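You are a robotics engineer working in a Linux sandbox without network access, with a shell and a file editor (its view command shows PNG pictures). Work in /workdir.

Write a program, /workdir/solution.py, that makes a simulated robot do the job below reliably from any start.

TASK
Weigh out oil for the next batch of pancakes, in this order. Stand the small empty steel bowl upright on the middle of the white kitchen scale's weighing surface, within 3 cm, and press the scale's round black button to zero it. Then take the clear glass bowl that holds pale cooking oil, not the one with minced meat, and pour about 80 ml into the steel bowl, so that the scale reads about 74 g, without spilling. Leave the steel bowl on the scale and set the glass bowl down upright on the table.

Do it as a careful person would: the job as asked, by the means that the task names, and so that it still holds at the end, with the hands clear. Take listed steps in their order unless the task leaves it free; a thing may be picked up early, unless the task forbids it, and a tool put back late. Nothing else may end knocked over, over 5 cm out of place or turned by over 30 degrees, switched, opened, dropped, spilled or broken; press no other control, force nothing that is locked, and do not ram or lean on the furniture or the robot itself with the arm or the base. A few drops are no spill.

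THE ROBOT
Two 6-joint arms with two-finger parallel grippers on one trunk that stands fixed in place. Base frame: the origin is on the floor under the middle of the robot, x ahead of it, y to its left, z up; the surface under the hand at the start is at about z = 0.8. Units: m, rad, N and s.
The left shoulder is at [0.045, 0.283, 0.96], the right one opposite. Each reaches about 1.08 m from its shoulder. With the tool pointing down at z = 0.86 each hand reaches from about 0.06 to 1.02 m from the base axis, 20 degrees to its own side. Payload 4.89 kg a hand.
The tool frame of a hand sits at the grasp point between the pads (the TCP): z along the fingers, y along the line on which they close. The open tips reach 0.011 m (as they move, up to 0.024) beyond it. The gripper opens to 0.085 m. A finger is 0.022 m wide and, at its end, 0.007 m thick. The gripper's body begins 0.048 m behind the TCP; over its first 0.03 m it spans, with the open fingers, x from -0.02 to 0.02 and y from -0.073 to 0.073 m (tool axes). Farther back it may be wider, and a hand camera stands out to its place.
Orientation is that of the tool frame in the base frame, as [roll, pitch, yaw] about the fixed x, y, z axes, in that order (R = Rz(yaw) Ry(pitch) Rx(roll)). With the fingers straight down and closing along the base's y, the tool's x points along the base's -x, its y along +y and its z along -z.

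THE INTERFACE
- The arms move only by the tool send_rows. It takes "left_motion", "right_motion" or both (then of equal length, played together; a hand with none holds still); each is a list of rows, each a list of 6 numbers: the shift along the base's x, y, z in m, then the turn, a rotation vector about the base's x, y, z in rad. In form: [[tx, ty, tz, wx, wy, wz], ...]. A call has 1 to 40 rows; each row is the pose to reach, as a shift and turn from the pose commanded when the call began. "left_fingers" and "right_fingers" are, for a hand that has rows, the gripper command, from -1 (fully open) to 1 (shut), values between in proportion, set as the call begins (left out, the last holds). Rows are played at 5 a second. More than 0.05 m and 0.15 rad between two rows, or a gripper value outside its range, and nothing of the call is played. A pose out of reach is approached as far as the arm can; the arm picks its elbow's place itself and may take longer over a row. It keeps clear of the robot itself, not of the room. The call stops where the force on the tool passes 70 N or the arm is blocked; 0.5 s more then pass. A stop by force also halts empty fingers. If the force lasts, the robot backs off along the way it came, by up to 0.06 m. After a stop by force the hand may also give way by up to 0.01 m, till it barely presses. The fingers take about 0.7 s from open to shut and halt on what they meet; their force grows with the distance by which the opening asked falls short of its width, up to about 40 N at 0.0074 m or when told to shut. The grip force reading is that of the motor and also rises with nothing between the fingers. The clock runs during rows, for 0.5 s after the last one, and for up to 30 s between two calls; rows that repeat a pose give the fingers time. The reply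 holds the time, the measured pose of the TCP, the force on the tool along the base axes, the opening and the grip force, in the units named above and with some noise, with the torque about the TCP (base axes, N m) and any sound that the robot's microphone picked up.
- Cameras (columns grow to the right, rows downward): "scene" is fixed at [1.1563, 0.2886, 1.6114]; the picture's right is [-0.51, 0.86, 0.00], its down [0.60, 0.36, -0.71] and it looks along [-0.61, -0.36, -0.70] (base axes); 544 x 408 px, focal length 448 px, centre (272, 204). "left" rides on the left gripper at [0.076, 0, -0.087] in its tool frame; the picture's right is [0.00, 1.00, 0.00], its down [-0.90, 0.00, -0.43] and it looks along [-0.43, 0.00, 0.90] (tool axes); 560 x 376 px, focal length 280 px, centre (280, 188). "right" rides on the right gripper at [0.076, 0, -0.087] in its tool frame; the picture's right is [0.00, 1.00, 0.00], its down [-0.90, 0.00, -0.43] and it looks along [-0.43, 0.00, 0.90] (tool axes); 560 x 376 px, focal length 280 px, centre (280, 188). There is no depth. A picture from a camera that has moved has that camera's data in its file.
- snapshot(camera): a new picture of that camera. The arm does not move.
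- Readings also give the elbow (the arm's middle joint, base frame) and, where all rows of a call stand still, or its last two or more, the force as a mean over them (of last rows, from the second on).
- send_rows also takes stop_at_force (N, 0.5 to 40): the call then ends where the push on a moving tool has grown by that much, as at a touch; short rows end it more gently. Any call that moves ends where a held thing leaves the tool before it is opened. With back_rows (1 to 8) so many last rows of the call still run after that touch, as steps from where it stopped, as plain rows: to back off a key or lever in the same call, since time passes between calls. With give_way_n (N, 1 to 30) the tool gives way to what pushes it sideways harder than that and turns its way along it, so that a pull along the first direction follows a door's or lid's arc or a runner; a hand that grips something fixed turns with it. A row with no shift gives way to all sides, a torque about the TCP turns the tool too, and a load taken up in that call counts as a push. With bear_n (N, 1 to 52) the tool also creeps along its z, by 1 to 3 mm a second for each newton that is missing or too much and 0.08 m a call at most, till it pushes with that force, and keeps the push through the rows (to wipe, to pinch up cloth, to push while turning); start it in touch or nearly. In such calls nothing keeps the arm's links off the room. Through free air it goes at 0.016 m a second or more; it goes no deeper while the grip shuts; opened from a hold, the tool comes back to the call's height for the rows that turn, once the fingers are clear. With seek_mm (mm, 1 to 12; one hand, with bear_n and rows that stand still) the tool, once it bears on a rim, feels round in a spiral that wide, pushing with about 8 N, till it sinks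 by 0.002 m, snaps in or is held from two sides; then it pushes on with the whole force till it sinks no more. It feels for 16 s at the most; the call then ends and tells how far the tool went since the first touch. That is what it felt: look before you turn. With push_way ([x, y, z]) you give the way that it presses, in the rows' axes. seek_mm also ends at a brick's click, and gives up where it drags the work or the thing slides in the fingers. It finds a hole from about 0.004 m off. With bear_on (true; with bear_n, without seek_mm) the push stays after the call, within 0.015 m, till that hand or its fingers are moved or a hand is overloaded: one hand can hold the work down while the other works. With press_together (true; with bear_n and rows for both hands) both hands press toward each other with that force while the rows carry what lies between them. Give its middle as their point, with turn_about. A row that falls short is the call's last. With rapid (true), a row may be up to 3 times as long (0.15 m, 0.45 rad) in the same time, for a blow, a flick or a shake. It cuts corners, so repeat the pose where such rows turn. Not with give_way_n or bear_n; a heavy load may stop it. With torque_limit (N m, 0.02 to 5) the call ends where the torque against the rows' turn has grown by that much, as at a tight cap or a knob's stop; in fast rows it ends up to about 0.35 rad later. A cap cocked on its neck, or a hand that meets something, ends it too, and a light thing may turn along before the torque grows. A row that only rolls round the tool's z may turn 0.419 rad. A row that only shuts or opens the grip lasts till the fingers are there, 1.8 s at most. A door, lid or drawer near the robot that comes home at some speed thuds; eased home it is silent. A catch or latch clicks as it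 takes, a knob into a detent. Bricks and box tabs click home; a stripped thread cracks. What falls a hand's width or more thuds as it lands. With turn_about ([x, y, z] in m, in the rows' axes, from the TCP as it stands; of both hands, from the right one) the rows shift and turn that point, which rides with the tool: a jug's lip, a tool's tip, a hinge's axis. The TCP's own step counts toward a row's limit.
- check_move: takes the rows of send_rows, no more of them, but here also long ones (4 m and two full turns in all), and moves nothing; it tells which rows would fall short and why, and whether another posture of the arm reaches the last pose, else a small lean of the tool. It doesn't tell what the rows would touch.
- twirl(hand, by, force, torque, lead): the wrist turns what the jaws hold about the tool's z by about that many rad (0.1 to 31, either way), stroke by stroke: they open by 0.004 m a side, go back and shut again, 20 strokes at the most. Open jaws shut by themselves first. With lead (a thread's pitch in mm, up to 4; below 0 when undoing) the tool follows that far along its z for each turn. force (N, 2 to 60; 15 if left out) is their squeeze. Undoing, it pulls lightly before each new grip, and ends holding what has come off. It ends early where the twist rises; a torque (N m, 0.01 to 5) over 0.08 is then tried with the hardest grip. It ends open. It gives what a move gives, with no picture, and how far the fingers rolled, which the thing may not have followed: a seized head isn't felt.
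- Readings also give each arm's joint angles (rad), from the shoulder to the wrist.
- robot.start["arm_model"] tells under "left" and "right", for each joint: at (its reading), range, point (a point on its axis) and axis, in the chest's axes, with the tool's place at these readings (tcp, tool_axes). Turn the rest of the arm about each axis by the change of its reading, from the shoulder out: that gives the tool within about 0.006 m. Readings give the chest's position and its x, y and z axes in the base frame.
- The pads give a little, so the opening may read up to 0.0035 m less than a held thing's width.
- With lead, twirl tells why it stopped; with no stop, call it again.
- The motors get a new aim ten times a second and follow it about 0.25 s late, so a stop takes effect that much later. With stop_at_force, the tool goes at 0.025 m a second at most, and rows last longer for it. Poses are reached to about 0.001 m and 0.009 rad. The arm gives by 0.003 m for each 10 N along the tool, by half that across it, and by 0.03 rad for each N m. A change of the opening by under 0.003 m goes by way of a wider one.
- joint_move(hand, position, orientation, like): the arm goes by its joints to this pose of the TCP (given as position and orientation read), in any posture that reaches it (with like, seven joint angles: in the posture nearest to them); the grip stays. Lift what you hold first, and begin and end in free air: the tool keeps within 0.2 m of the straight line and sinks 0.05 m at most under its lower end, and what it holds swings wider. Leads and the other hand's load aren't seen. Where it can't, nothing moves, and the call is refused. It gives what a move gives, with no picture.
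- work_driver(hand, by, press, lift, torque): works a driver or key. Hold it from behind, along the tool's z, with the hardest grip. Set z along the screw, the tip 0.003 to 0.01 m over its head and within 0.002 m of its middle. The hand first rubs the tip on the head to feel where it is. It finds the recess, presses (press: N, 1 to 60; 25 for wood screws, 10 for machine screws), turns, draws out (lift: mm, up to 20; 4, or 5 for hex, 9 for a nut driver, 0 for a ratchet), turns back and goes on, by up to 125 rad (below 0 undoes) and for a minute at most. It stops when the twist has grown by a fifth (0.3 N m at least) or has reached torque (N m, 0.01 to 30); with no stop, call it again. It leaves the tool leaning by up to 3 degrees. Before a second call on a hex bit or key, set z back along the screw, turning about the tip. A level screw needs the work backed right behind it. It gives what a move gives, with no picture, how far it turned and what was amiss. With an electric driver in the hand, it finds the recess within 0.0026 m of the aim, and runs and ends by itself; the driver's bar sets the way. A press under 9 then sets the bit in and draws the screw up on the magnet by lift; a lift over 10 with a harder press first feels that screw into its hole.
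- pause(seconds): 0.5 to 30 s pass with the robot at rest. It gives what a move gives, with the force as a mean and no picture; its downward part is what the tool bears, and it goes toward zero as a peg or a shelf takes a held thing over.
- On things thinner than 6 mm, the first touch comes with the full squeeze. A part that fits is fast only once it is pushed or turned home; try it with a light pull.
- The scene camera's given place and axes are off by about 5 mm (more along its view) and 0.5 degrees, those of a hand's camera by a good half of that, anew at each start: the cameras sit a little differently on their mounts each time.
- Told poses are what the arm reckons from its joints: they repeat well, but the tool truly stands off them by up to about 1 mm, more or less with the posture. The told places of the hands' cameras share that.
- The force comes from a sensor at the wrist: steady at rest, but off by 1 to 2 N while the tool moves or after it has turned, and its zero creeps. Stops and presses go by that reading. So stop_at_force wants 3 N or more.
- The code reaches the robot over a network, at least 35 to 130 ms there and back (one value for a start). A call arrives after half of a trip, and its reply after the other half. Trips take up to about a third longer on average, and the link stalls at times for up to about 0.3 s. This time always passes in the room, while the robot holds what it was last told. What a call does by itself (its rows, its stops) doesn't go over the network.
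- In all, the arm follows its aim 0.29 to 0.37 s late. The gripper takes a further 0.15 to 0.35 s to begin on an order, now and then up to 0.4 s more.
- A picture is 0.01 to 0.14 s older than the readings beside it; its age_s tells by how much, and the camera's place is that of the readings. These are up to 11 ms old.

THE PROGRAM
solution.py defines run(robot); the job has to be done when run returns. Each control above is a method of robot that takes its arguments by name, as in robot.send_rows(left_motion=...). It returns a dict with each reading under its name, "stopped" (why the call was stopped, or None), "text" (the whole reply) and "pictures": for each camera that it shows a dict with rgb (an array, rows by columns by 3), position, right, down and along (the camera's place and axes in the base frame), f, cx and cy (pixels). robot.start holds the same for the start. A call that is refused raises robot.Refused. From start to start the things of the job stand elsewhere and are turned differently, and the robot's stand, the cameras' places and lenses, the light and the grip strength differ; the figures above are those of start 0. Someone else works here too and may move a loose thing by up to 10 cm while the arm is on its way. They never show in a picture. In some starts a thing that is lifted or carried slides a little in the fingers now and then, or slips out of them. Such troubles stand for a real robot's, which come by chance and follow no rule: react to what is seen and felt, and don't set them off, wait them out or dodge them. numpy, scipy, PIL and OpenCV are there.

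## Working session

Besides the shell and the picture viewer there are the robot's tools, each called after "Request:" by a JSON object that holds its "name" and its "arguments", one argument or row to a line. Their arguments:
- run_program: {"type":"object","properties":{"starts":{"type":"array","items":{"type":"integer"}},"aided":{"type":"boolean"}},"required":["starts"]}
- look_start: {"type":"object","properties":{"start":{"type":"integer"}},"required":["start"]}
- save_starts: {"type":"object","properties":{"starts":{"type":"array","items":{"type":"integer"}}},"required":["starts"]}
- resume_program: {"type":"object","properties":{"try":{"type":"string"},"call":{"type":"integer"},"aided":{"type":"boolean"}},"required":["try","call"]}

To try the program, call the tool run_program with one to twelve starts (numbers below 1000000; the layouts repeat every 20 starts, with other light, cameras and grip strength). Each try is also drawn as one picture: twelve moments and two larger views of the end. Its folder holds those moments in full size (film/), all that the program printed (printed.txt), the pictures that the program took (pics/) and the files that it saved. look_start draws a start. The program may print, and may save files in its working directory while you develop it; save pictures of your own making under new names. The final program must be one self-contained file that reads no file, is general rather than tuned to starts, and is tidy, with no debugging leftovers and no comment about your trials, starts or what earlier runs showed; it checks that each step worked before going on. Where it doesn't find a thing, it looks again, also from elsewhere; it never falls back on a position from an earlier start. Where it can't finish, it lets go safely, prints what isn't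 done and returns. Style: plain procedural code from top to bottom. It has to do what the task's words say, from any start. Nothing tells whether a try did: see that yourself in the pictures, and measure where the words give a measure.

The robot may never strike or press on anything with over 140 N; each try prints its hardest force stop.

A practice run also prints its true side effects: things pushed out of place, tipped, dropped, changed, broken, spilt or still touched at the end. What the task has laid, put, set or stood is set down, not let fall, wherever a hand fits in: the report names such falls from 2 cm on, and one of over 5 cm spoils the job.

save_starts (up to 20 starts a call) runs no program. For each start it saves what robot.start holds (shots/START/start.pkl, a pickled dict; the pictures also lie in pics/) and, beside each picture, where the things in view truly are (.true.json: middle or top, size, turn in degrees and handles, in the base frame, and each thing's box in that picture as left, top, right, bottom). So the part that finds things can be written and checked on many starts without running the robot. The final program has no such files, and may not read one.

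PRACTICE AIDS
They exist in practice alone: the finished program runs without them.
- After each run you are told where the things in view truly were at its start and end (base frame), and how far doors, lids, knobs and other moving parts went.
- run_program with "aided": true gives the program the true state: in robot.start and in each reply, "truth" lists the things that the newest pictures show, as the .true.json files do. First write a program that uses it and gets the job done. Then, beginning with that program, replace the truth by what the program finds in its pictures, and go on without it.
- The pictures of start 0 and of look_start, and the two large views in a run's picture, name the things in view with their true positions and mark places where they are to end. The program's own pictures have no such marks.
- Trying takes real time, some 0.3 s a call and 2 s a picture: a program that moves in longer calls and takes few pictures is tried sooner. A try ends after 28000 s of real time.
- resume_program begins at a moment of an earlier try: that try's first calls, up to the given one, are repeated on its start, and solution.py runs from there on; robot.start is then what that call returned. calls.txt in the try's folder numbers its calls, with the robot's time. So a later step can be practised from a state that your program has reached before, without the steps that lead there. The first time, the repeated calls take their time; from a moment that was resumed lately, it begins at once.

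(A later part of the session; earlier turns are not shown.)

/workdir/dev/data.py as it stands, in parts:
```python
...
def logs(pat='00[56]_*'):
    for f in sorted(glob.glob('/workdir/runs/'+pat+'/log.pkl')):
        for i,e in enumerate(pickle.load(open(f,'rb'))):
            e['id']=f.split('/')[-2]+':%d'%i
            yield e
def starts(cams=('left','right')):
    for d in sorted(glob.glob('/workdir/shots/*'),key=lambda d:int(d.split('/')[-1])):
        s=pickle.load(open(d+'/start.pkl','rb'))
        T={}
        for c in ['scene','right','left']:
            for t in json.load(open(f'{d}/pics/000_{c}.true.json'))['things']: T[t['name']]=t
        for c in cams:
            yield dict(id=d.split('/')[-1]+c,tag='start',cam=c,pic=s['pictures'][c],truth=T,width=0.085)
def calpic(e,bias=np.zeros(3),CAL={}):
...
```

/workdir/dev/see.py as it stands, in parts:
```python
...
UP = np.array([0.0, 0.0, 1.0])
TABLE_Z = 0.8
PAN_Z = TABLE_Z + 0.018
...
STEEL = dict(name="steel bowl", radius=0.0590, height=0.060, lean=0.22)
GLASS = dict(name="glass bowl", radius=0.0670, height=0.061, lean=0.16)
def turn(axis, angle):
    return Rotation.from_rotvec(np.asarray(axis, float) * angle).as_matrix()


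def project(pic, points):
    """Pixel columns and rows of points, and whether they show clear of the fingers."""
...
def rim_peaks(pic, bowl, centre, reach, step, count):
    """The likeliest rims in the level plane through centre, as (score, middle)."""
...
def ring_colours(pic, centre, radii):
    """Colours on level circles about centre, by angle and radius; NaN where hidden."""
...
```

```bash
cd /workdir; sed -i 's/^FINGER_OUTLINE = .*/FINGER_OUTLINE = [(0.008, 0.0075, 0.0), (0.008, 0.0075, 0.011), (0.008, 0.0, 0.011), (-0.0115, 0.0, 0.011), (-0.0115, 0.0, -0.02)]/' dev/see.py
cat >> dev/see.py <<'E'


OIL_DISC = dict(radius=0.058, below_rim=0.035)


def yellowness(colours):
    return np.log(colours[..., :2].mean(axis=-1) + 15) - np.log(colours[..., 2] + 15)


def steel_feat(pic, rim):
    wall = ring_colours(pic, rim, np.linspace(0.044, 0.055, 5))
    around = ring_colours(pic, rim, np.linspace(0.065, 0.08, 5))
    floor = ring_colours(pic, rim - 0.058 * UP, np.linspace(0.003, 0.04, 12))
    g = lambda c, q: np.nanpercentile(c.mean(axis=-1), q)
    return [g(wall, 40) / g(around, 60), np.nanmedian(abs(yellowness(wall))), np.nanmedian(abs(np.log((wall[..., 0] + 15) / (wall[..., 1] + 15)))), g(wall, 40) / g(floor, 85)]


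def oil_feat(pic, rim):
    level = rim - 0.035 * UP
    c = ring_colours(pic, level, np.linspace(0.02, 0.053, 12))
    inside = yellowness(c)
    outside = yellowness(ring_colours(pic, level, np.linspace(0.062, 0.066, 3)))
    step = inside[:, -3:].mean(axis=1) - outside.mean(axis=1)
    lg = np.log(c[..., 1] + 15)
    rough = np.nanmedian(abs(np.diff(lg, 2, axis=1)))
    return [np.nanmedian(inside[:, -4:]), np.nanpercentile(step, 30), np.nanmedian(step), rough, np.nanmedian(c[..., 1] / (c[..., 0] + 1))]
E
cat > dev/t_id.py <<'E'
import sys,time,collections,itertools,warnings; sys.path.insert(0,'dev')
warnings.simplefilter('ignore')
from see import *; from data import *
name=sys.argv[1]; bowl=STEEL if name=='steel' else GLASS
G=collections.defaultdict(list);B=collections.defaultdict(list)
for e in itertools.chain(logs(),starts(['left','right'])):
    tag=e['tag'].split()[0] if e['tag'].startswith('pour') else e['tag']
    if any(w in tag for w in('tilt','button','over','lifted','back','held')): continue
    pic=calpic(e)
    t=np.array(e['truth'][name+' bowl']['centre'])+[0,0,0.030]
    if t[2]>0.885: continue
    far=tag in('survey','survey2','start')
    c=t.copy(); c[:2]=[0.62,0.15]
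    a=np.linspace(0,6.28,36)
    if name=='oil' and far:
        pk=[(s,p+0.035*UP) for s,p in rim_peaks(pic,OIL_DISC,c-0.035*UP,0.42,0.002,25)]
    else: pk=rim_peaks(pic,bowl,c,0.42,0.002,25)
    for s,p in pk:
        vis=project(pic,p+bowl['radius']*np.c_[np.cos(a),np.sin(a),0*a])[2].mean()
        if vis<0.5 or s<0.4: continue
        d=np.linalg.norm(p-t)
        f=[s,vis]+(steel_feat if name=='steel' else oil_feat)(pic,p)
        if name=='oil':
            f+=[rim_peaks(pic,GLASS if far else OIL_DISC,p-(0 if far else 0.035)*UP,0.004,0.001,1)[0][0]]
        if d<0.008: G['far' if far else tag].append(f)
        elif d>0.03: B['far' if far else 'near'].append(f+list(p[:2]-e['truth']['kitchen scale pan']['top'][:2]+[0.558,0]))
np.set_printoptions(precision=2,suppress=True,linewidth=200)
for k,v in G.items():
    v=np.array(v); print(k.ljust(18),len(v),'min',np.nanmin(v,0),'max',np.nanmax(v,0))
pickle.dump((dict(G),dict(B)),open('out/id_%s.pkl'%name,'wb'))
for k,v in B.items():
    v=np.array(v)
    if name=='steel': v=v[(v[:,2]<0.8)&(v[:,3]<0.5)&(v[:,4]<0.3)]
    else: v=v[(v[:,2]>0.4)&(v[:,4]>0.1)]
    print(k,len(v)); print(v[np.argsort(-v[:,0])][:14])
E
python3 dev/t_id.py steel; python3 dev/t_id.py oil
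```

```text
far                141 min [0.4  0.5  0.14 0.09 0.02 0.09] max [0.97 1.   0.46 0.61 0.22 0.38]
watch0             26 min [0.41 0.75 0.2  0.25 0.07 0.18] max [0.83 1.   0.31 0.46 0.18 0.28]
steel bowl high    49 min [0.46 1.   0.16 0.18 0.04 0.13] max [0.98 1.   0.26 0.57 0.18 0.21]
steel bowl low     46 min [0.41 0.56 0.15 0.14 0.03 0.11] max [0.94 0.78 0.35 0.51 0.18 0.31]
steel bowl around  32 min [0.41 0.53 0.14 0.13 0.02 0.1 ] max [0.92 0.67 0.44 0.54 0.19 0.32]
steel bowl placed  39 min [0.4  1.   0.15 0.19 0.04 0.13] max [0.98 1.   0.24 0.58 0.17 0.22]
tared              30 min [0.41 1.   0.2  0.19 0.07 0.25] max [0.88 1.   0.3  0.43 0.16 0.37]
pour               135 min [0.4  1.   0.17 0.26 0.08 0.22] max [0.97 1.   0.26 0.59 0.19 0.51]
done               25 min [0.4  1.   0.19 0.33 0.1  0.29] max [0.97 1.   0.27 0.6  0.19 0.56]
fail               1 min [0.74 1.   0.21 0.33 0.08 0.2 ] max [0.74 1.   0.21 0.33 0.08 0.2 ]
far 334
[[0.72 0.61 0.66 0.48 0.21 0.81 0.87 0.31]
 [0.7  0.61 0.7  0.46 0.15 0.79 0.87 0.29]
 [0.7  0.58 0.73 0.47 0.16 0.8  0.87 0.29]
 [0.68 0.5  0.55 0.19 0.08 0.87 0.26 0.13]
 [0.68 0.56 0.76 0.46 0.19 0.82 0.87 0.29]
 [0.68 0.56 0.67 0.42 0.17 0.66 0.82 0.06]
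 [0.67 0.5  0.61 0.17 0.04 1.1  0.31 0.13]
 [0.65 0.56 0.47 0.29 0.14 0.67 0.27 0.13]
 [0.65 0.58 0.75 0.41 0.16 0.83 0.88 0.29]
 [0.65 0.5  0.71 0.15 0.08 1.26 0.31 0.08]
 [0.65 0.5  0.65 0.09 0.1  1.2  0.31 0.13]
 [0.65 0.61 0.71 0.34 0.15 0.81 0.87 0.29]
 [0.65 0.56 0.43 0.25 0.05 0.87 0.32 0.13]
 [0.63 0.58 0.57 0.36 0.17 0.67 0.86 0.29]]
near 23
[[0.79 0.56 0.61 0.41 0.11 0.62 0.73 0.1 ]
 [0.65 0.5  0.41 0.44 0.1  0.49 0.74 0.11]
 [0.57 0.78 0.72 0.48 0.23 0.63 0.73 0.1 ]
 [0.56 0.78 0.7  0.35 0.16 0.62 0.72 0.1 ]
 [0.55 0.56 0.6  0.09 0.04 0.85 0.53 0.13]
 [0.52 0.78 0.69 0.47 0.21 0.7  0.82 0.08]
 [0.5  0.75 0.78 0.34 0.12 0.7  0.67 0.18]
 [0.46 0.83 0.49 0.12 0.05 0.58 0.46 0.21]
 [0.46 0.56 0.74 0.38 0.1  0.71 0.74 0.09]
 [0.45 1.   0.77 0.21 0.09 0.66 0.75 0.12]
 [0.45 1.   0.75 0.23 0.09 0.63 0.75 0.13]
 [0.44 0.53 0.62 0.47 0.13 0.59 0.73 0.11]
 [0.43 0.58 0.47 0.21 0.09 0.3  0.45 0.25]
 [0.43 1.   0.53 0.17 0.09 0.64 0.46 0.19]]
far                138 min [ 0.41  0.5   0.15 -0.18  0.07  0.    0.65  0.35] max [0.88 1.   2.26 1.71 1.84 0.04 1.   0.82]
oil bowl high      15 min [ 0.4   0.94  0.84 -0.18  0.31  0.02  0.71  0.62] max [0.57 1.   1.78 0.3  1.49 0.04 0.85 0.87]
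oil bowl low       23 min [0.4  0.72 2.1  0.31 0.42 0.02 0.67 0.56] max [0.63 0.81 2.42 1.24 2.03 0.04 0.76 0.81]
oil bowl around    9 min [0.45 0.5  2.07 0.16 0.22 0.03 0.65 0.42] max [0.62 0.67 2.3  1.12 1.47 0.04 0.7  0.73]
oil bowl done      12 min [0.43 0.92 0.58 0.12 0.36 0.02 0.71 0.53] max [0.54 1.   1.59 0.34 1.23 0.03 0.83 0.88]
watch0             21 min [0.43 0.64 0.78 0.09 0.27 0.01 0.66 0.43] max [0.64 1.   1.24 0.39 0.8  0.03 0.75 0.58]
tared              22 min [0.42 0.64 0.79 0.08 0.3  0.01 0.66 0.39] max [0.63 1.   1.25 0.36 0.75 0.02 0.75 0.6 ]
done               23 min [ 0.4   0.64  0.46 -0.01  0.05  0.01  0.66  0.17] max [0.61 1.   0.95 0.38 0.62 0.03 0.75 0.62]
steel bowl high    1 min [0.66 0.5  1.21 0.29 0.54 0.02 0.74 0.52] max [0.66 0.5  1.21 0.29 0.54 0.02 0.74 0.52]
far 328
[[ 0.94  0.58  1.52  0.7   0.81  0.04  0.6   0.29  1.03  0.13]
 [ 0.89  0.56  0.58  0.35  0.43  0.1   0.92  0.2   0.49  0.27]
 [ 0.86  0.53  1.49  0.54  0.68  0.03  0.59  0.14  1.03  0.13]
 [ 0.83  0.61  0.58  0.2   0.44  0.07  0.94  0.2   0.55  0.35]
 [ 0.82  0.56  0.41  0.13  0.2   0.04  0.88  0.26  0.56 -0.03]
 [ 0.81  1.    0.42  0.06  0.23  0.02  0.86  0.33  0.46  0.48]
 [ 0.78  0.67  0.62  0.23  0.43  0.1   0.9   0.33  0.49  0.34]
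 [ 0.77  0.61  0.6   0.15  0.28  0.09  0.9   0.37  0.47  0.25]
 [ 0.75  0.78  0.41 -0.14  0.16  0.07  0.88  0.38  0.48  0.24]
 [ 0.75  1.    0.4  -0.03  0.2   0.03  0.87  0.33  0.45  0.48]
 [ 0.74  0.83  0.48  0.06  0.17  0.09  0.89  0.32  0.46  0.21]
 [ 0.73  0.5   1.54  0.51  0.66  0.03  0.6   0.22  1.03  0.14]
 [ 0.73  0.89  0.51  0.13  0.25  0.09  0.89  0.25  0.47  0.22]
 [ 0.71  0.5   0.41  0.27  0.33  0.12  0.98  0.34  0.45  0.34]]
near 21
[[ 0.59  1.    0.57  0.01  0.13  0.16  0.92  0.29  0.45  0.47]
 [ 0.58  1.    0.47 -0.01  0.11  0.15  0.91  0.28  0.46  0.47]
 [ 0.55  1.    0.54 -0.    0.12  0.13  0.91  0.32  0.45  0.41]
 [ 0.53  1.    0.4   0.01  0.13  0.18  0.93  0.3   0.46  0.25]
 [ 0.52  1.    0.47 -0.03  0.11  0.13  0.94  0.33  0.55 -0.01]
 [ 0.52  1.    0.55 -0.    0.1   0.15  0.92  0.29  0.51  0.37]
 [ 0.5   1.    0.5  -0.05  0.12  0.18  0.92  0.29  0.44  0.47]
 [ 0.45  0.97  0.4   0.02  0.1   0.11  0.92  0.37  0.47  0.25]
 [ 0.45  1.    0.55  0.01  0.11  0.18  0.91  0.31  0.44  0.41]
 [ 0.45  0.56  0.94 -0.03  0.13  0.11  0.67  0.11  0.82 -0.05]
 [ 0.44  1.    0.46  0.01  0.11  0.16  0.91  0.28  0.51  0.41]
 [ 0.44  0.58  0.43  0.1   0.2   0.14  0.62  0.3   0.69  0.37]
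 [ 0.43  0.56  0.44 -0.    0.1   0.05  0.62  0.3   0.7   0.36]
 [ 0.42  1.    0.56  0.03  0.13  0.17  0.92  0.28  0.5   0.36]]
```

```bash
cd /workdir; python3 - <<'E'
s=open('dev/see.py').read()
s=s[:s.index('OIL_DISC = dict')]
s+='''def yellowness(colours):
    return np.log(colours[..., :2].mean(axis=-1) + 15) - np.log(colours[..., 2] + 15)


def wall_shade(pic, bowl, rim):
    """Brightness just inside a rim over that around it: low for steel, near 1 for glass."""
    inside = ring_colours(pic, rim, bowl["radius"] - np.linspace(0.004, 0.013, 5)).mean(axis=-1)
    around = ring_colours(pic, rim, bowl["radius"] + np.linspace(0.006, 0.02, 5)).mean(axis=-1)
    return np.nanpercentile(inside, 40) / (np.nanpercentile(around, 60) + 1)


def holds_oil(pic, rim):
    """Whether a smooth yellow pool, and nothing grainy like meat, lies under this rim."""
    pool = ring_colours(pic, rim - OIL["below_rim"] * UP, np.linspace(0.02, 0.052, 12))
    if np.isnan(pool).mean() > 0.7:
        return False
    grain = np.nanmedian(abs(np.diff(np.log(pool[..., 1] + 15), 2, axis=1)))
    hue = np.nanmedian(pool[..., 1] / (pool[..., 0] + 1))
    DBG.append([np.nanpercentile(yellowness(pool), 75), grain, hue])
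    return np.nanpercentile(yellowness(pool), 75) > 0.4 and grain < 0.07 and hue > 0.55


DBG = []
OIL = dict(radius=0.058, below_rim=0.035)


def on_scale(scale, point):
    ahead, left, _ = turn(UP, -scale["yaw"]) @ (point - scale["pan"])
    return -0.128 < ahead < 0.092 and abs(left) < 0.085


def find_bowl(pic, bowl, near, reach, scale):
    """The middle of the rim of this upright bowl within reach of near, or None."""
    best, found = 0, None
    for floor in (TABLE_Z, PAN_Z) if bowl is STEEL else (TABLE_Z,):
        centre = np.r_[near[:2], floor + bowl["height"]]
        places = [place for _, place in rim_peaks(pic, bowl, centre, reach, 0.002, 10)]
        if bowl is GLASS:
            drop = OIL["below_rim"] * UP
            places += [place + drop for _, place in rim_peaks(pic, OIL, centre - drop, reach, 0.002, 10)]
        for place in places:
            score, rim = rim_peaks(pic, bowl, place, 0.005, 0.001, 1)[0]
            if score < 0.42 or np.isnan(ring_colours(pic, rim, [bowl["radius"]])).mean() > 0.6:
                continue
            if bowl is STEEL:
                if on_scale(scale, rim) != (floor == PAN_Z):
                    continue
                score -= 0.6 * wall_shade(pic, bowl, rim)
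            elif not holds_oil(pic, rim) or wall_shade(pic, bowl, rim) < 0.4:
                continue
            if score > best:
                best, found = score, rim
                find_bowl.info = [score, wall_shade(pic, bowl, rim)] + (DBG[-1] if bowl is GLASS else [])
    return found
'''
open('dev/see.py','w').write(s)
E
cat > dev/t_id.py <<'E'
import sys,time,collections,itertools,warnings; sys.path.insert(0,'dev')
warnings.simplefilter('ignore')
from see import *; from data import *
name=sys.argv[1]; bowl=STEEL if name=='steel' else GLASS
G=collections.defaultdict(list);B=[];M=[]
np.set_printoptions(precision=2,suppress=True,linewidth=200)
for e in itertools.chain(logs(),starts(['left','right'])):
    tag=e['tag'].split()[0] if e['tag'].startswith('pour') else e['tag']
    if any(w in tag for w in('tilt','button','over','lifted','back','held')): continue
    pic=calpic(e)
    t=np.array(e['truth'][name+' bowl']['centre'])+[0,0,0.030]
    if t[2]>0.885: continue
    a=np.linspace(0,6.28,36);vis=project(pic,t+bowl['radius']*np.c_[np.cos(a),np.sin(a),0*a])[2].mean()
    p=find_bowl(pic,bowl,np.array([0.62,0.15]),0.45,dict(pan=np.array(e['truth']['kitchen scale pan']['top']),yaw=0))
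    if p is not None and np.linalg.norm(p-t)<0.012: G[tag].append([*(p-t)*1000,vis,*find_bowl.info])
    elif p is not None: B.append((round(find_bowl.info[0],2),e['id'],tag,round(vis,2),np.array(find_bowl.info),p-e['truth']['kitchen scale pan']['top']+[0.558,0,0.818],round(np.linalg.norm(p-t),3)))
    elif vis>0.6: M.append((e['id'],tag,round(vis,2)))
for k,v in G.items():
    v=np.array(v); print(k.ljust(18),len(v),'min',np.nanmin(v,0),'max',np.nanmax(v,0))
print('false',len(B))
for b in sorted(B,key=lambda b:-b[0])[:12]: print(*b)
print('missed',M)
E
python3 dev/t_id.py steel > out/a.txt & python3 dev/t_id.py oil; wait; cat out/a.txt
```

```text
survey2            9 min [-1.   -4.    0.    0.58  0.5   0.59  0.6   0.01  0.7 ] max [5.   2.   0.   1.   0.82 0.78 2.42 0.02 0.83]
oil bowl high      12 min [-1.   -2.    0.    0.97  0.62  0.62  0.83  0.02  0.72] max [3.   1.   0.   1.   0.74 0.8  2.04 0.03 0.84]
oil bowl low       12 min [-3.   -3.    0.    0.75  0.63  0.62  2.3   0.02  0.67] max [2.   1.   0.   0.78 0.71 0.77 2.53 0.04 0.76]
oil bowl around    12 min [-2.   -2.    0.    0.33  0.48  0.57  2.28  0.02  0.64] max [3.   4.   0.   0.67 0.71 0.7  2.49 0.04 0.76]
oil bowl done      11 min [-1.   -3.    0.    0.94  0.58  0.59  0.91  0.02  0.71] max [4.   1.   0.   1.   0.68 0.78 2.07 0.03 0.83]
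watch0             11 min [ 0.   -1.    0.    0.67  0.53  0.88  1.51  0.01  0.66] max [7.   7.   0.   1.   0.7  0.98 2.22 0.02 0.75]
tared              11 min [ 0.   -1.    0.    0.67  0.54  0.9   1.53  0.01  0.66] max [8.   6.   0.   1.   0.72 0.98 2.21 0.02 0.75]
done               10 min [-1.   -1.    0.    0.67  0.46  0.89  1.26  0.01  0.66] max [7.   7.   0.   1.   0.72 0.99 1.86 0.02 0.75]
steel bowl placed  1 min [2.   3.   0.   0.47 0.63 0.7  2.6  0.01 0.7 ] max [2.   3.   0.   0.47 0.63 0.7  2.6  0.01 0.7 ]
survey             5 min [-4.    0.    0.    0.56  0.61  0.54  0.55  0.01  0.69] max [4.   4.   0.   1.   0.78 0.81 2.57 0.02 0.9 ]
steel bowl high    2 min [-8.   -2.    0.    0.39  0.59  0.72  1.95  0.02  0.74] max [0.   4.   0.   0.5  0.72 0.83 2.21 0.02 0.75]
start              30 min [-4.   -7.    0.    0.42  0.46  0.59  0.65  0.01  0.65] max [8.   5.   0.   1.   0.8  1.01 2.53 0.03 0.88]
false 58
0.72 37right start 0.47 [0.72 0.5  0.43 0.01 0.69] [0.65 0.27 0.86] 0.18
0.71 006_start8:0 survey 1.0 [0.71 0.66 0.7  0.04 0.74] [0.88 0.29 0.86] 0.217
0.67 005_start2:11 survey2 1.0 [0.67 0.68 1.35 0.02 0.67] [0.98 0.13 0.86] 0.153
0.66 006_start8:11 survey2 1.0 [0.66 0.64 1.37 0.01 0.65] [0.99 0.13 0.86] 0.157
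0.64 006_start6:0 survey 0.31 [0.64 0.68 0.67 0.03 0.78] [0.87 0.3  0.86] 0.227
0.63 005_start2:0 survey 1.0 [0.63 0.67 0.61 0.04 0.77] [0.88 0.29 0.86] 0.218
0.63 006_start9:9 survey2 1.0 [0.63 0.81 0.54 0.07 0.81] [0.89 0.3  0.86] 0.247
0.61 34left start 0.44 [0.61 0.73 0.61 0.04 0.79] [0.86 0.3  0.86] 0.226
0.59 006_start12:0 survey 0.28 [0.59 0.69 0.57 0.05 0.8 ] [0.87 0.3  0.86] 0.223
0.59 006_start16:0 survey 1.0 [0.59 0.68 0.64 0.06 0.77] [0.88 0.29 0.86] 0.22
0.59 22right start 0.39 [0.59 1.43 0.43 0.04 0.88] [ 0.82 -0.31  0.86] 0.392
0.58 006_start4:0 survey 0.75 [0.58 0.75 0.68 0.04 0.75] [0.88 0.3  0.86] 0.233
missed [('006_start19:9', 'survey2', np.float64(1.0)), ('006_start19:18', 'survey2', np.float64(1.0))]
survey             12 min [-4.   -7.    0.    1.    0.68  0.17] max [3.   3.   0.   1.   0.8  0.32]
watch0             11 min [-4.   -9.    0.    0.78  0.62  0.21] max [3.   1.   0.   1.   0.73 0.27]
steel bowl high    18 min [-1.   -2.    0.    1.    0.79  0.16] max [2.   1.   0.   1.   0.86 0.23]
steel bowl low     18 min [-1.   -1.    0.    0.44  0.54  0.14] max [1.   1.   0.   0.78 0.85 0.28]
steel bowl around  15 min [-1.   -0.    0.    0.56  0.69  0.14] max [1.   3.   0.   0.67 0.83 0.3 ]
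steel bowl placed  15 min [-2.   -2.    0.    1.    0.81  0.16] max [2.   1.   0.   1.   0.87 0.18]
survey2            10 min [-4.   -1.    0.    0.5   0.54  0.23] max [4.   3.   0.   0.83 0.81 0.39]
tared              12 min [-2.   -2.    0.    1.    0.72  0.19] max [1.   0.   0.   1.   0.77 0.26]
pour               55 min [-2.   -2.    0.    1.    0.73  0.17] max [1.   1.   0.   1.   0.85 0.22]
done               11 min [-2.   -2.    0.    1.    0.79  0.18] max [1.   0.   0.   1.   0.83 0.23]
fail               1 min [-1.    0.    0.    1.    0.66  0.2 ] max [-1.    0.    0.    1.    0.66  0.2 ]
start              40 min [-3.   -4.    0.    0.44  0.43  0.13] max [4.   2.   0.   1.   0.84 0.34]
false 67
0.66 006_start3:9 survey2 0.5 [0.66 0.27] [1.02 0.14 0.86] 0.484
0.61 006_start19:37 oil bowl done 0.0 [0.61 0.27] [1.05 0.14 0.86] 0.507
0.6 006_start19:22 oil bowl high 0.0 [0.6  0.28] [1.05 0.14 0.86] 0.507
0.58 006_start5:1 watch0 1.0 [0.58 0.23] [0.46 0.45 0.86] 0.013
0.57 005_start2:11 survey2 0.17 [0.57 0.31] [1.01 0.14 0.86] 0.471
0.55 006_start8:11 survey2 0.17 [0.55 0.34] [1.01 0.14 0.86] 0.476
0.47 006_start5:9 survey2 0.22 [0.47 0.49] [0.83 0.09 0.86] 0.283
0.46 4right start 0.11 [0.46 0.58] [0.72 0.08 0.86] 0.27
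0.45 0right start 0.0 [0.45 0.64] [0.73 0.08 0.86] 0.318
0.43 25left start 0.0 [0.43 0.58] [0.82 0.11 0.86] 0.51
0.42 14left start 0.28 [0.42 0.57] [0.82 0.11 0.86] 0.465
0.41 21right start 0.0 [0.41 0.4 ] [0.67 0.27 0.86] 0.252
missed []
```

```bash
cd /workdir; ls; ls dev; cat dev/see.py
```

```text
dev
out
pics
runs
shots
solution.py
start0
data.py
e1.py
e2.py
e3.py
lib.py
ml.py
mont.py
mr.py
see.py
t_cal.py
t_cal2.py
t_id.py
t_ring.py
t_scale.py
vis.py
import cv2
import numpy as np
from scipy.spatial.transform import Rotation

UP = np.array([0.0, 0.0, 1.0])
TABLE_Z = 0.8
PAN_Z = TABLE_Z + 0.018
PANEL_TO_PAN = 0.104
DISPLAY_HALF = (0.0115, 0.0295)
BUTTON_ASIDE, BUTTON_RADIUS, BUTTON_Z = -0.055, 0.0088, PAN_Z + 0.003
STEEL = dict(name="steel bowl", radius=0.0590, height=0.060, lean=0.22)
GLASS = dict(name="glass bowl", radius=0.0670, height=0.061, lean=0.16)


def turn(axis, angle):
    return Rotation.from_rotvec(np.asarray(axis, float) * angle).as_matrix()


def project(pic, points):
    """Pixel columns and rows of points, and whether they show clear of the fingers."""
    rel = np.asarray(points) - pic["position"]
    depth = np.maximum(rel @ pic["along"], 1e-3)
    u = pic["cx"] + pic["f"] * (rel @ pic["right"]) / depth
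    v = pic["cy"] + pic["f"] * (rel @ pic["down"]) / depth
    rows, cols = pic["rgb"].shape[:2]
    aside = np.abs(u - pic["cx"]) - 1100 * pic["opening"]
    below = v - 196 - 200 * pic["opening"]
    finger = (below > 0) & (aside > -15 - 0.2 * below) & (aside < 38 + 0.75 * below + 1.3 * np.maximum(below - 55, 0))
    seen = (u > 3) & (u < cols - 3) & (v > 3) & (v < rows - 26) & ~finger
    return (u - 0.5).astype(np.float32), (v - 0.5).astype(np.float32), seen


def plane_grid(half, step):
    """Forward and leftward offsets of the pixels of a view from above, forward being up."""
    ahead, left = [(n - np.arange(2 * n + 1)) * step for n in np.round(np.array(half) / step).astype(int)]
    return np.meshgrid(ahead, left, indexing="ij")


def flat_view(pic, centre, yaw, half, step):
    """The level plane through centre as seen from straight above, and where it shows."""
    ahead, left = plane_grid(half, step)
    axes = turn(UP, yaw)
    u, v, seen = project(pic, centre + ahead[..., None] * axes[:, 0] + left[..., None] * axes[:, 1])
    rgb = pic["rgb"].astype(np.float32)
    shrink = step * pic["f"] / (pic["position"][2] - centre[2])
    if shrink > 1.2:
        rgb = cv2.GaussianBlur(rgb, (0, 0), 0.4 * shrink)
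    return cv2.remap(rgb, u, v, cv2.INTER_LINEAR, borderMode=cv2.BORDER_REPLICATE), seen


def panel_pattern(step):
    """Brightness and greenness of the scale's strip with the display and the button."""
    ahead, left = plane_grid((0.019, 0.072), step)
    soft = lambda inside: np.clip(0.5 + inside / (1.5 * step), 0, 1)
    display = soft(DISPLAY_HALF[0] - abs(ahead)) * soft(DISPLAY_HALF[1] - abs(left))
    text = soft(0.007 - abs(ahead)) * soft(0.017 - abs(left))
    button = soft(BUTTON_RADIUS - np.hypot(ahead, left - BUTTON_ASIDE))
    return (1 - 0.3 * display - 0.15 * text - 0.7 * button).astype(np.float32), display.astype(np.float32)


def match_panel(pic, centre, yaw, reach, step):
    """Best score and place of the scale's panel within reach of centre, at one yaw."""
    view, seen = flat_view(pic, centre, yaw, (reach + 0.019, reach + 0.072), step)
    grey = view.mean(axis=2)
    green = (2 * view[..., 1] - view[..., 0] - view[..., 2]) / (grey + 20)
    bright, display = panel_pattern(step)
    score = 0.6 * cv2.matchTemplate(grey, bright, cv2.TM_CCOEFF_NORMED)
    score += 0.4 * cv2.matchTemplate(green, display, cv2.TM_CCOEFF_NORMED)
    shown = cv2.matchTemplate(seen.astype(np.float32), np.ones_like(bright), cv2.TM_CCORR) / bright.size
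    score[shown < 0.93] = -1
    row, col = np.unravel_index(score.argmax(), score.shape)
    shift = [((score.shape[0] - 1) / 2 - row) * step, ((score.shape[1] - 1) / 2 - col) * step, 0]
    return float(score[row, col]), centre + turn(UP, yaw) @ shift, yaw


def find_scale(pic, near=None):
    """The scale's panel, pan, button and yaw, or None; near is where it was last seen."""
    best_of = lambda tries: max(tries, key=lambda found: found[0])
    score = 0
    if near:
        score, panel, yaw = match_panel(pic, near["panel"], near["yaw"], 0.02, 0.002)
    if score < 0.7:
        height = pic["position"][2] - PAN_Z
        ahead = pic["position"] - pic["along"] * height / pic["along"][2]
        score, panel, yaw = best_of(match_panel(pic, ahead, a, 0.9 * height, 0.003) for a in np.radians(range(-180, 180, 10)))
    for step, angles in ((0.0015, np.arange(-6, 7, 2)), (0.0005, np.arange(-1.6, 1.7, 0.4))):
        score, panel, yaw = best_of([match_panel(pic, panel, yaw + a, 4 * step, step) for a in np.radians(angles)])
    axes = turn(UP, yaw)
    button = panel + BUTTON_ASIDE * axes[:, 1] + (BUTTON_Z - PAN_Z) * UP
    return dict(panel=panel, yaw=yaw, pan=panel + PANEL_TO_PAN * axes[:, 0], button=button, score=score)


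def rim_scores(pic, bowl, centre, reach, step):
    """For each place within reach of centre: how well a rim there is backed by edges that run along it."""
    half = reach + bowl["radius"] + 0.012
    view, seen = flat_view(pic, centre, 0, (half, half), step)
    pixel = np.linalg.norm(pic["position"] - centre) / pic["f"]
    view = cv2.GaussianBlur(np.log(view + 25), (0, 0), max(0.6, 0.5 * pixel / step))
    gx, gy = cv2.Sobel(view, cv2.CV_32F, 1, 0) / 8, cv2.Sobel(view, cv2.CV_32F, 0, 1) / 8
    smooth = lambda layers: cv2.GaussianBlur(layers.mean(axis=2), (0, 0), max(0.5, 0.0007 / step))
    xx, yy, xy = smooth(gx * gx), smooth(gy * gy), smooth(gx * gy)
    weight = seen / (xx + yy + (0.025 * step / max(pixel, 0.001)) ** 2)
    ahead, left = plane_grid((half - reach, half - reach), step)
    angle = 2 * np.arctan2(ahead, left)
    ring = np.exp(-0.5 * ((np.hypot(ahead, left) - bowl["radius"]) / max(0.0012, 0.6 * step)) ** 2)
    ring /= ring.sum()
    correlate = lambda a, b: cv2.matchTemplate(a.astype(np.float32), b.astype(np.float32), cv2.TM_CCORR)
    along = correlate((xx - yy) * weight, ring * np.cos(angle)) + correlate(2 * xy * weight, ring * np.sin(angle))
    return along / np.maximum(correlate(seen, ring), 0.6)


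def rim_peaks(pic, bowl, centre, reach, step, count):
    """The likeliest rims in the level plane through centre, as (score, middle)."""
    score = rim_scores(pic, bowl, centre, reach, step)
    peaks = []
    for _ in range(count):
        row, col = np.unravel_index(score.argmax(), score.shape)
        shift = [((score.shape[0] - 1) / 2 - row) * step, ((score.shape[1] - 1) / 2 - col) * step, 0]
        peaks.append((float(score[row, col]), centre + shift))
        cv2.circle(score, (int(col), int(row)), int(0.008 / step), -1, -1)
    return peaks


def ring_colours(pic, centre, radii):
    """Colours on level circles about centre, by angle and radius; NaN where hidden."""
    angles = np.linspace(0, 2 * np.pi, 72, endpoint=False)[:, None, None]
    ways = np.concatenate([np.cos(angles), np.sin(angles), 0 * angles], axis=2)
    u, v, seen = project(pic, centre + ways * np.asarray(radii)[None, :, None])
    colours = cv2.remap(cv2.GaussianBlur(pic["rgb"].astype(np.float32), (0, 0), 0.7), u, v, cv2.INTER_LINEAR)
    colours[~seen] = np.nan
    return colours


CAMERA_AT = np.array([0.076, 0.0, -0.087])
CAMERA_AXES = turn([0, 1, 0], -0.446) @ turn(UP, np.pi / 2)
FINGER_OUTLINE = [(0.008, 0.0075, 0.0), (0.008, 0.0075, 0.011), (0.008, 0.0, 0.011), (-0.0115, 0.0, 0.011), (-0.0115, 0.0, -0.02)]


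def camera_shift(pics):
    """How far a hand camera sits off its told place (tool axes), from the outline of the open fingertips."""
    pic = pics[0]
    image = np.log(np.max([p["rgb"].mean(axis=2) for p in pics], axis=0) + 20).astype(np.float32)
    image = cv2.GaussianBlur(image, (0, 0), 0.8)
    corners = np.array(FINGER_OUTLINE) + [0, pic["opening"] / 2, 0]
    line = np.concatenate([np.linspace(a, b, 12)[1:-1] for a, b in zip(corners, corners[1:])])
    way = np.repeat(np.diff(corners, axis=0), 10, axis=0)
    line, way = np.r_[line, line * [1, -1, 1]], np.r_[way, -way * [1, -1, 1]]
    pixels = lambda q: (q[..., :2] / q[..., 2:]) * pic["f"] + [pic["cx"] - 0.5, pic["cy"] - 0.5]
    tangent = pixels((line + 0.01 * way - CAMERA_AT) @ CAMERA_AXES) - pixels((line - CAMERA_AT) @ CAMERA_AXES)
    outward = tangent[:, ::-1] * [-1, 1] / np.linalg.norm(tangent, axis=1, keepdims=True)
    sample = lambda uv: cv2.remap(image, uv.astype(np.float32), None, cv2.INTER_LINEAR)
    shift = np.zeros(3)
    for step, n, gap in ((0.001, 14, 2.5), (0.00025, 6, 1.5)):
        tries = shift + step * np.mgrid[-n:n + 1, -n:n + 1, -n:n + 1].reshape(3, -1).T
        uv = pixels((line - CAMERA_AT - tries[:, None]) @ CAMERA_AXES)
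        score = np.tanh(sample(uv + gap * outward) - sample(uv - gap * outward)).mean(axis=1)
        shift = tries[score.argmax()]
    return shift, float(score.max())


def yellowness(colours):
    return np.log(colours[..., :2].mean(axis=-1) + 15) - np.log(colours[..., 2] + 15)


def wall_shade(pic, bowl, rim):
    """Brightness just inside a rim over that around it: low for steel, near 1 for glass."""
    inside = ring_colours(pic, rim, bowl["radius"] - np.linspace(0.004, 0.013, 5)).mean(axis=-1)
    around = ring_colours(pic, rim, bowl["radius"] + np.linspace(0.006, 0.02, 5)).mean(axis=-1)
    return np.nanpercentile(inside, 40) / (np.nanpercentile(around, 60) + 1)


def holds_oil(pic, rim):
    """Whether a smooth yellow pool, and nothing grainy like meat, lies under this rim."""
    pool = ring_colours(pic, rim - OIL["below_rim"] * UP, np.linspace(0.02, 0.052, 12))
    if np.isnan(pool).mean() > 0.7:
        return False
    grain = np.nanmedian(abs(np.diff(np.log(pool[..., 1] + 15), 2, axis=1)))
    hue = np.nanmedian(pool[..., 1] / (pool[..., 0] + 1))
    DBG.append([np.nanpercentile(yellowness(pool), 75), grain, hue])
    return np.nanpercentile(yellowness(pool), 75) > 0.4 and grain < 0.07 and hue > 0.55


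DBG = []
OIL = dict(radius=0.058, below_rim=0.035)


def on_scale(scale, point):
    ahead, left, _ = turn(UP, -scale["yaw"]) @ (point - scale["pan"])
    return -0.128 < ahead < 0.092 and abs(left) < 0.085


def find_bowl(pic, bowl, near, reach, scale):
    """The middle of the rim of this upright bowl within reach of near, or None."""
    best, found = 0, None
    for floor in (TABLE_Z, PAN_Z) if bowl is STEEL else (TABLE_Z,):
        centre = np.r_[near[:2], floor + bowl["height"]]
        places = [place for _, place in rim_peaks(pic, bowl, centre, reach, 0.002, 10)]
        if bowl is GLASS:
            drop = OIL["below_rim"] * UP
            places += [place + drop for _, place in rim_peaks(pic, OIL, centre - drop, reach, 0.002, 10)]
        for place in places:
            score, rim = rim_peaks(pic, bowl, place, 0.005, 0.001, 1)[0]
            if score < 0.42 or np.isnan(ring_colours(pic, rim, [bowl["radius"]])).mean() > 0.6:
                continue
            if bowl is STEEL:
                if on_scale(scale, rim) != (floor == PAN_Z):
                    continue
                score -= 0.6 * wall_shade(pic, bowl, rim)
            elif not holds_oil(pic, rim) or wall_shade(pic, bowl, rim) < 0.4:
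                continue
            if score > best:
                best, found = score, rim
                find_bowl.info = [score, wall_shade(pic, bowl, rim)] + (DBG[-1] if bowl is GLASS else [])
    return found
```

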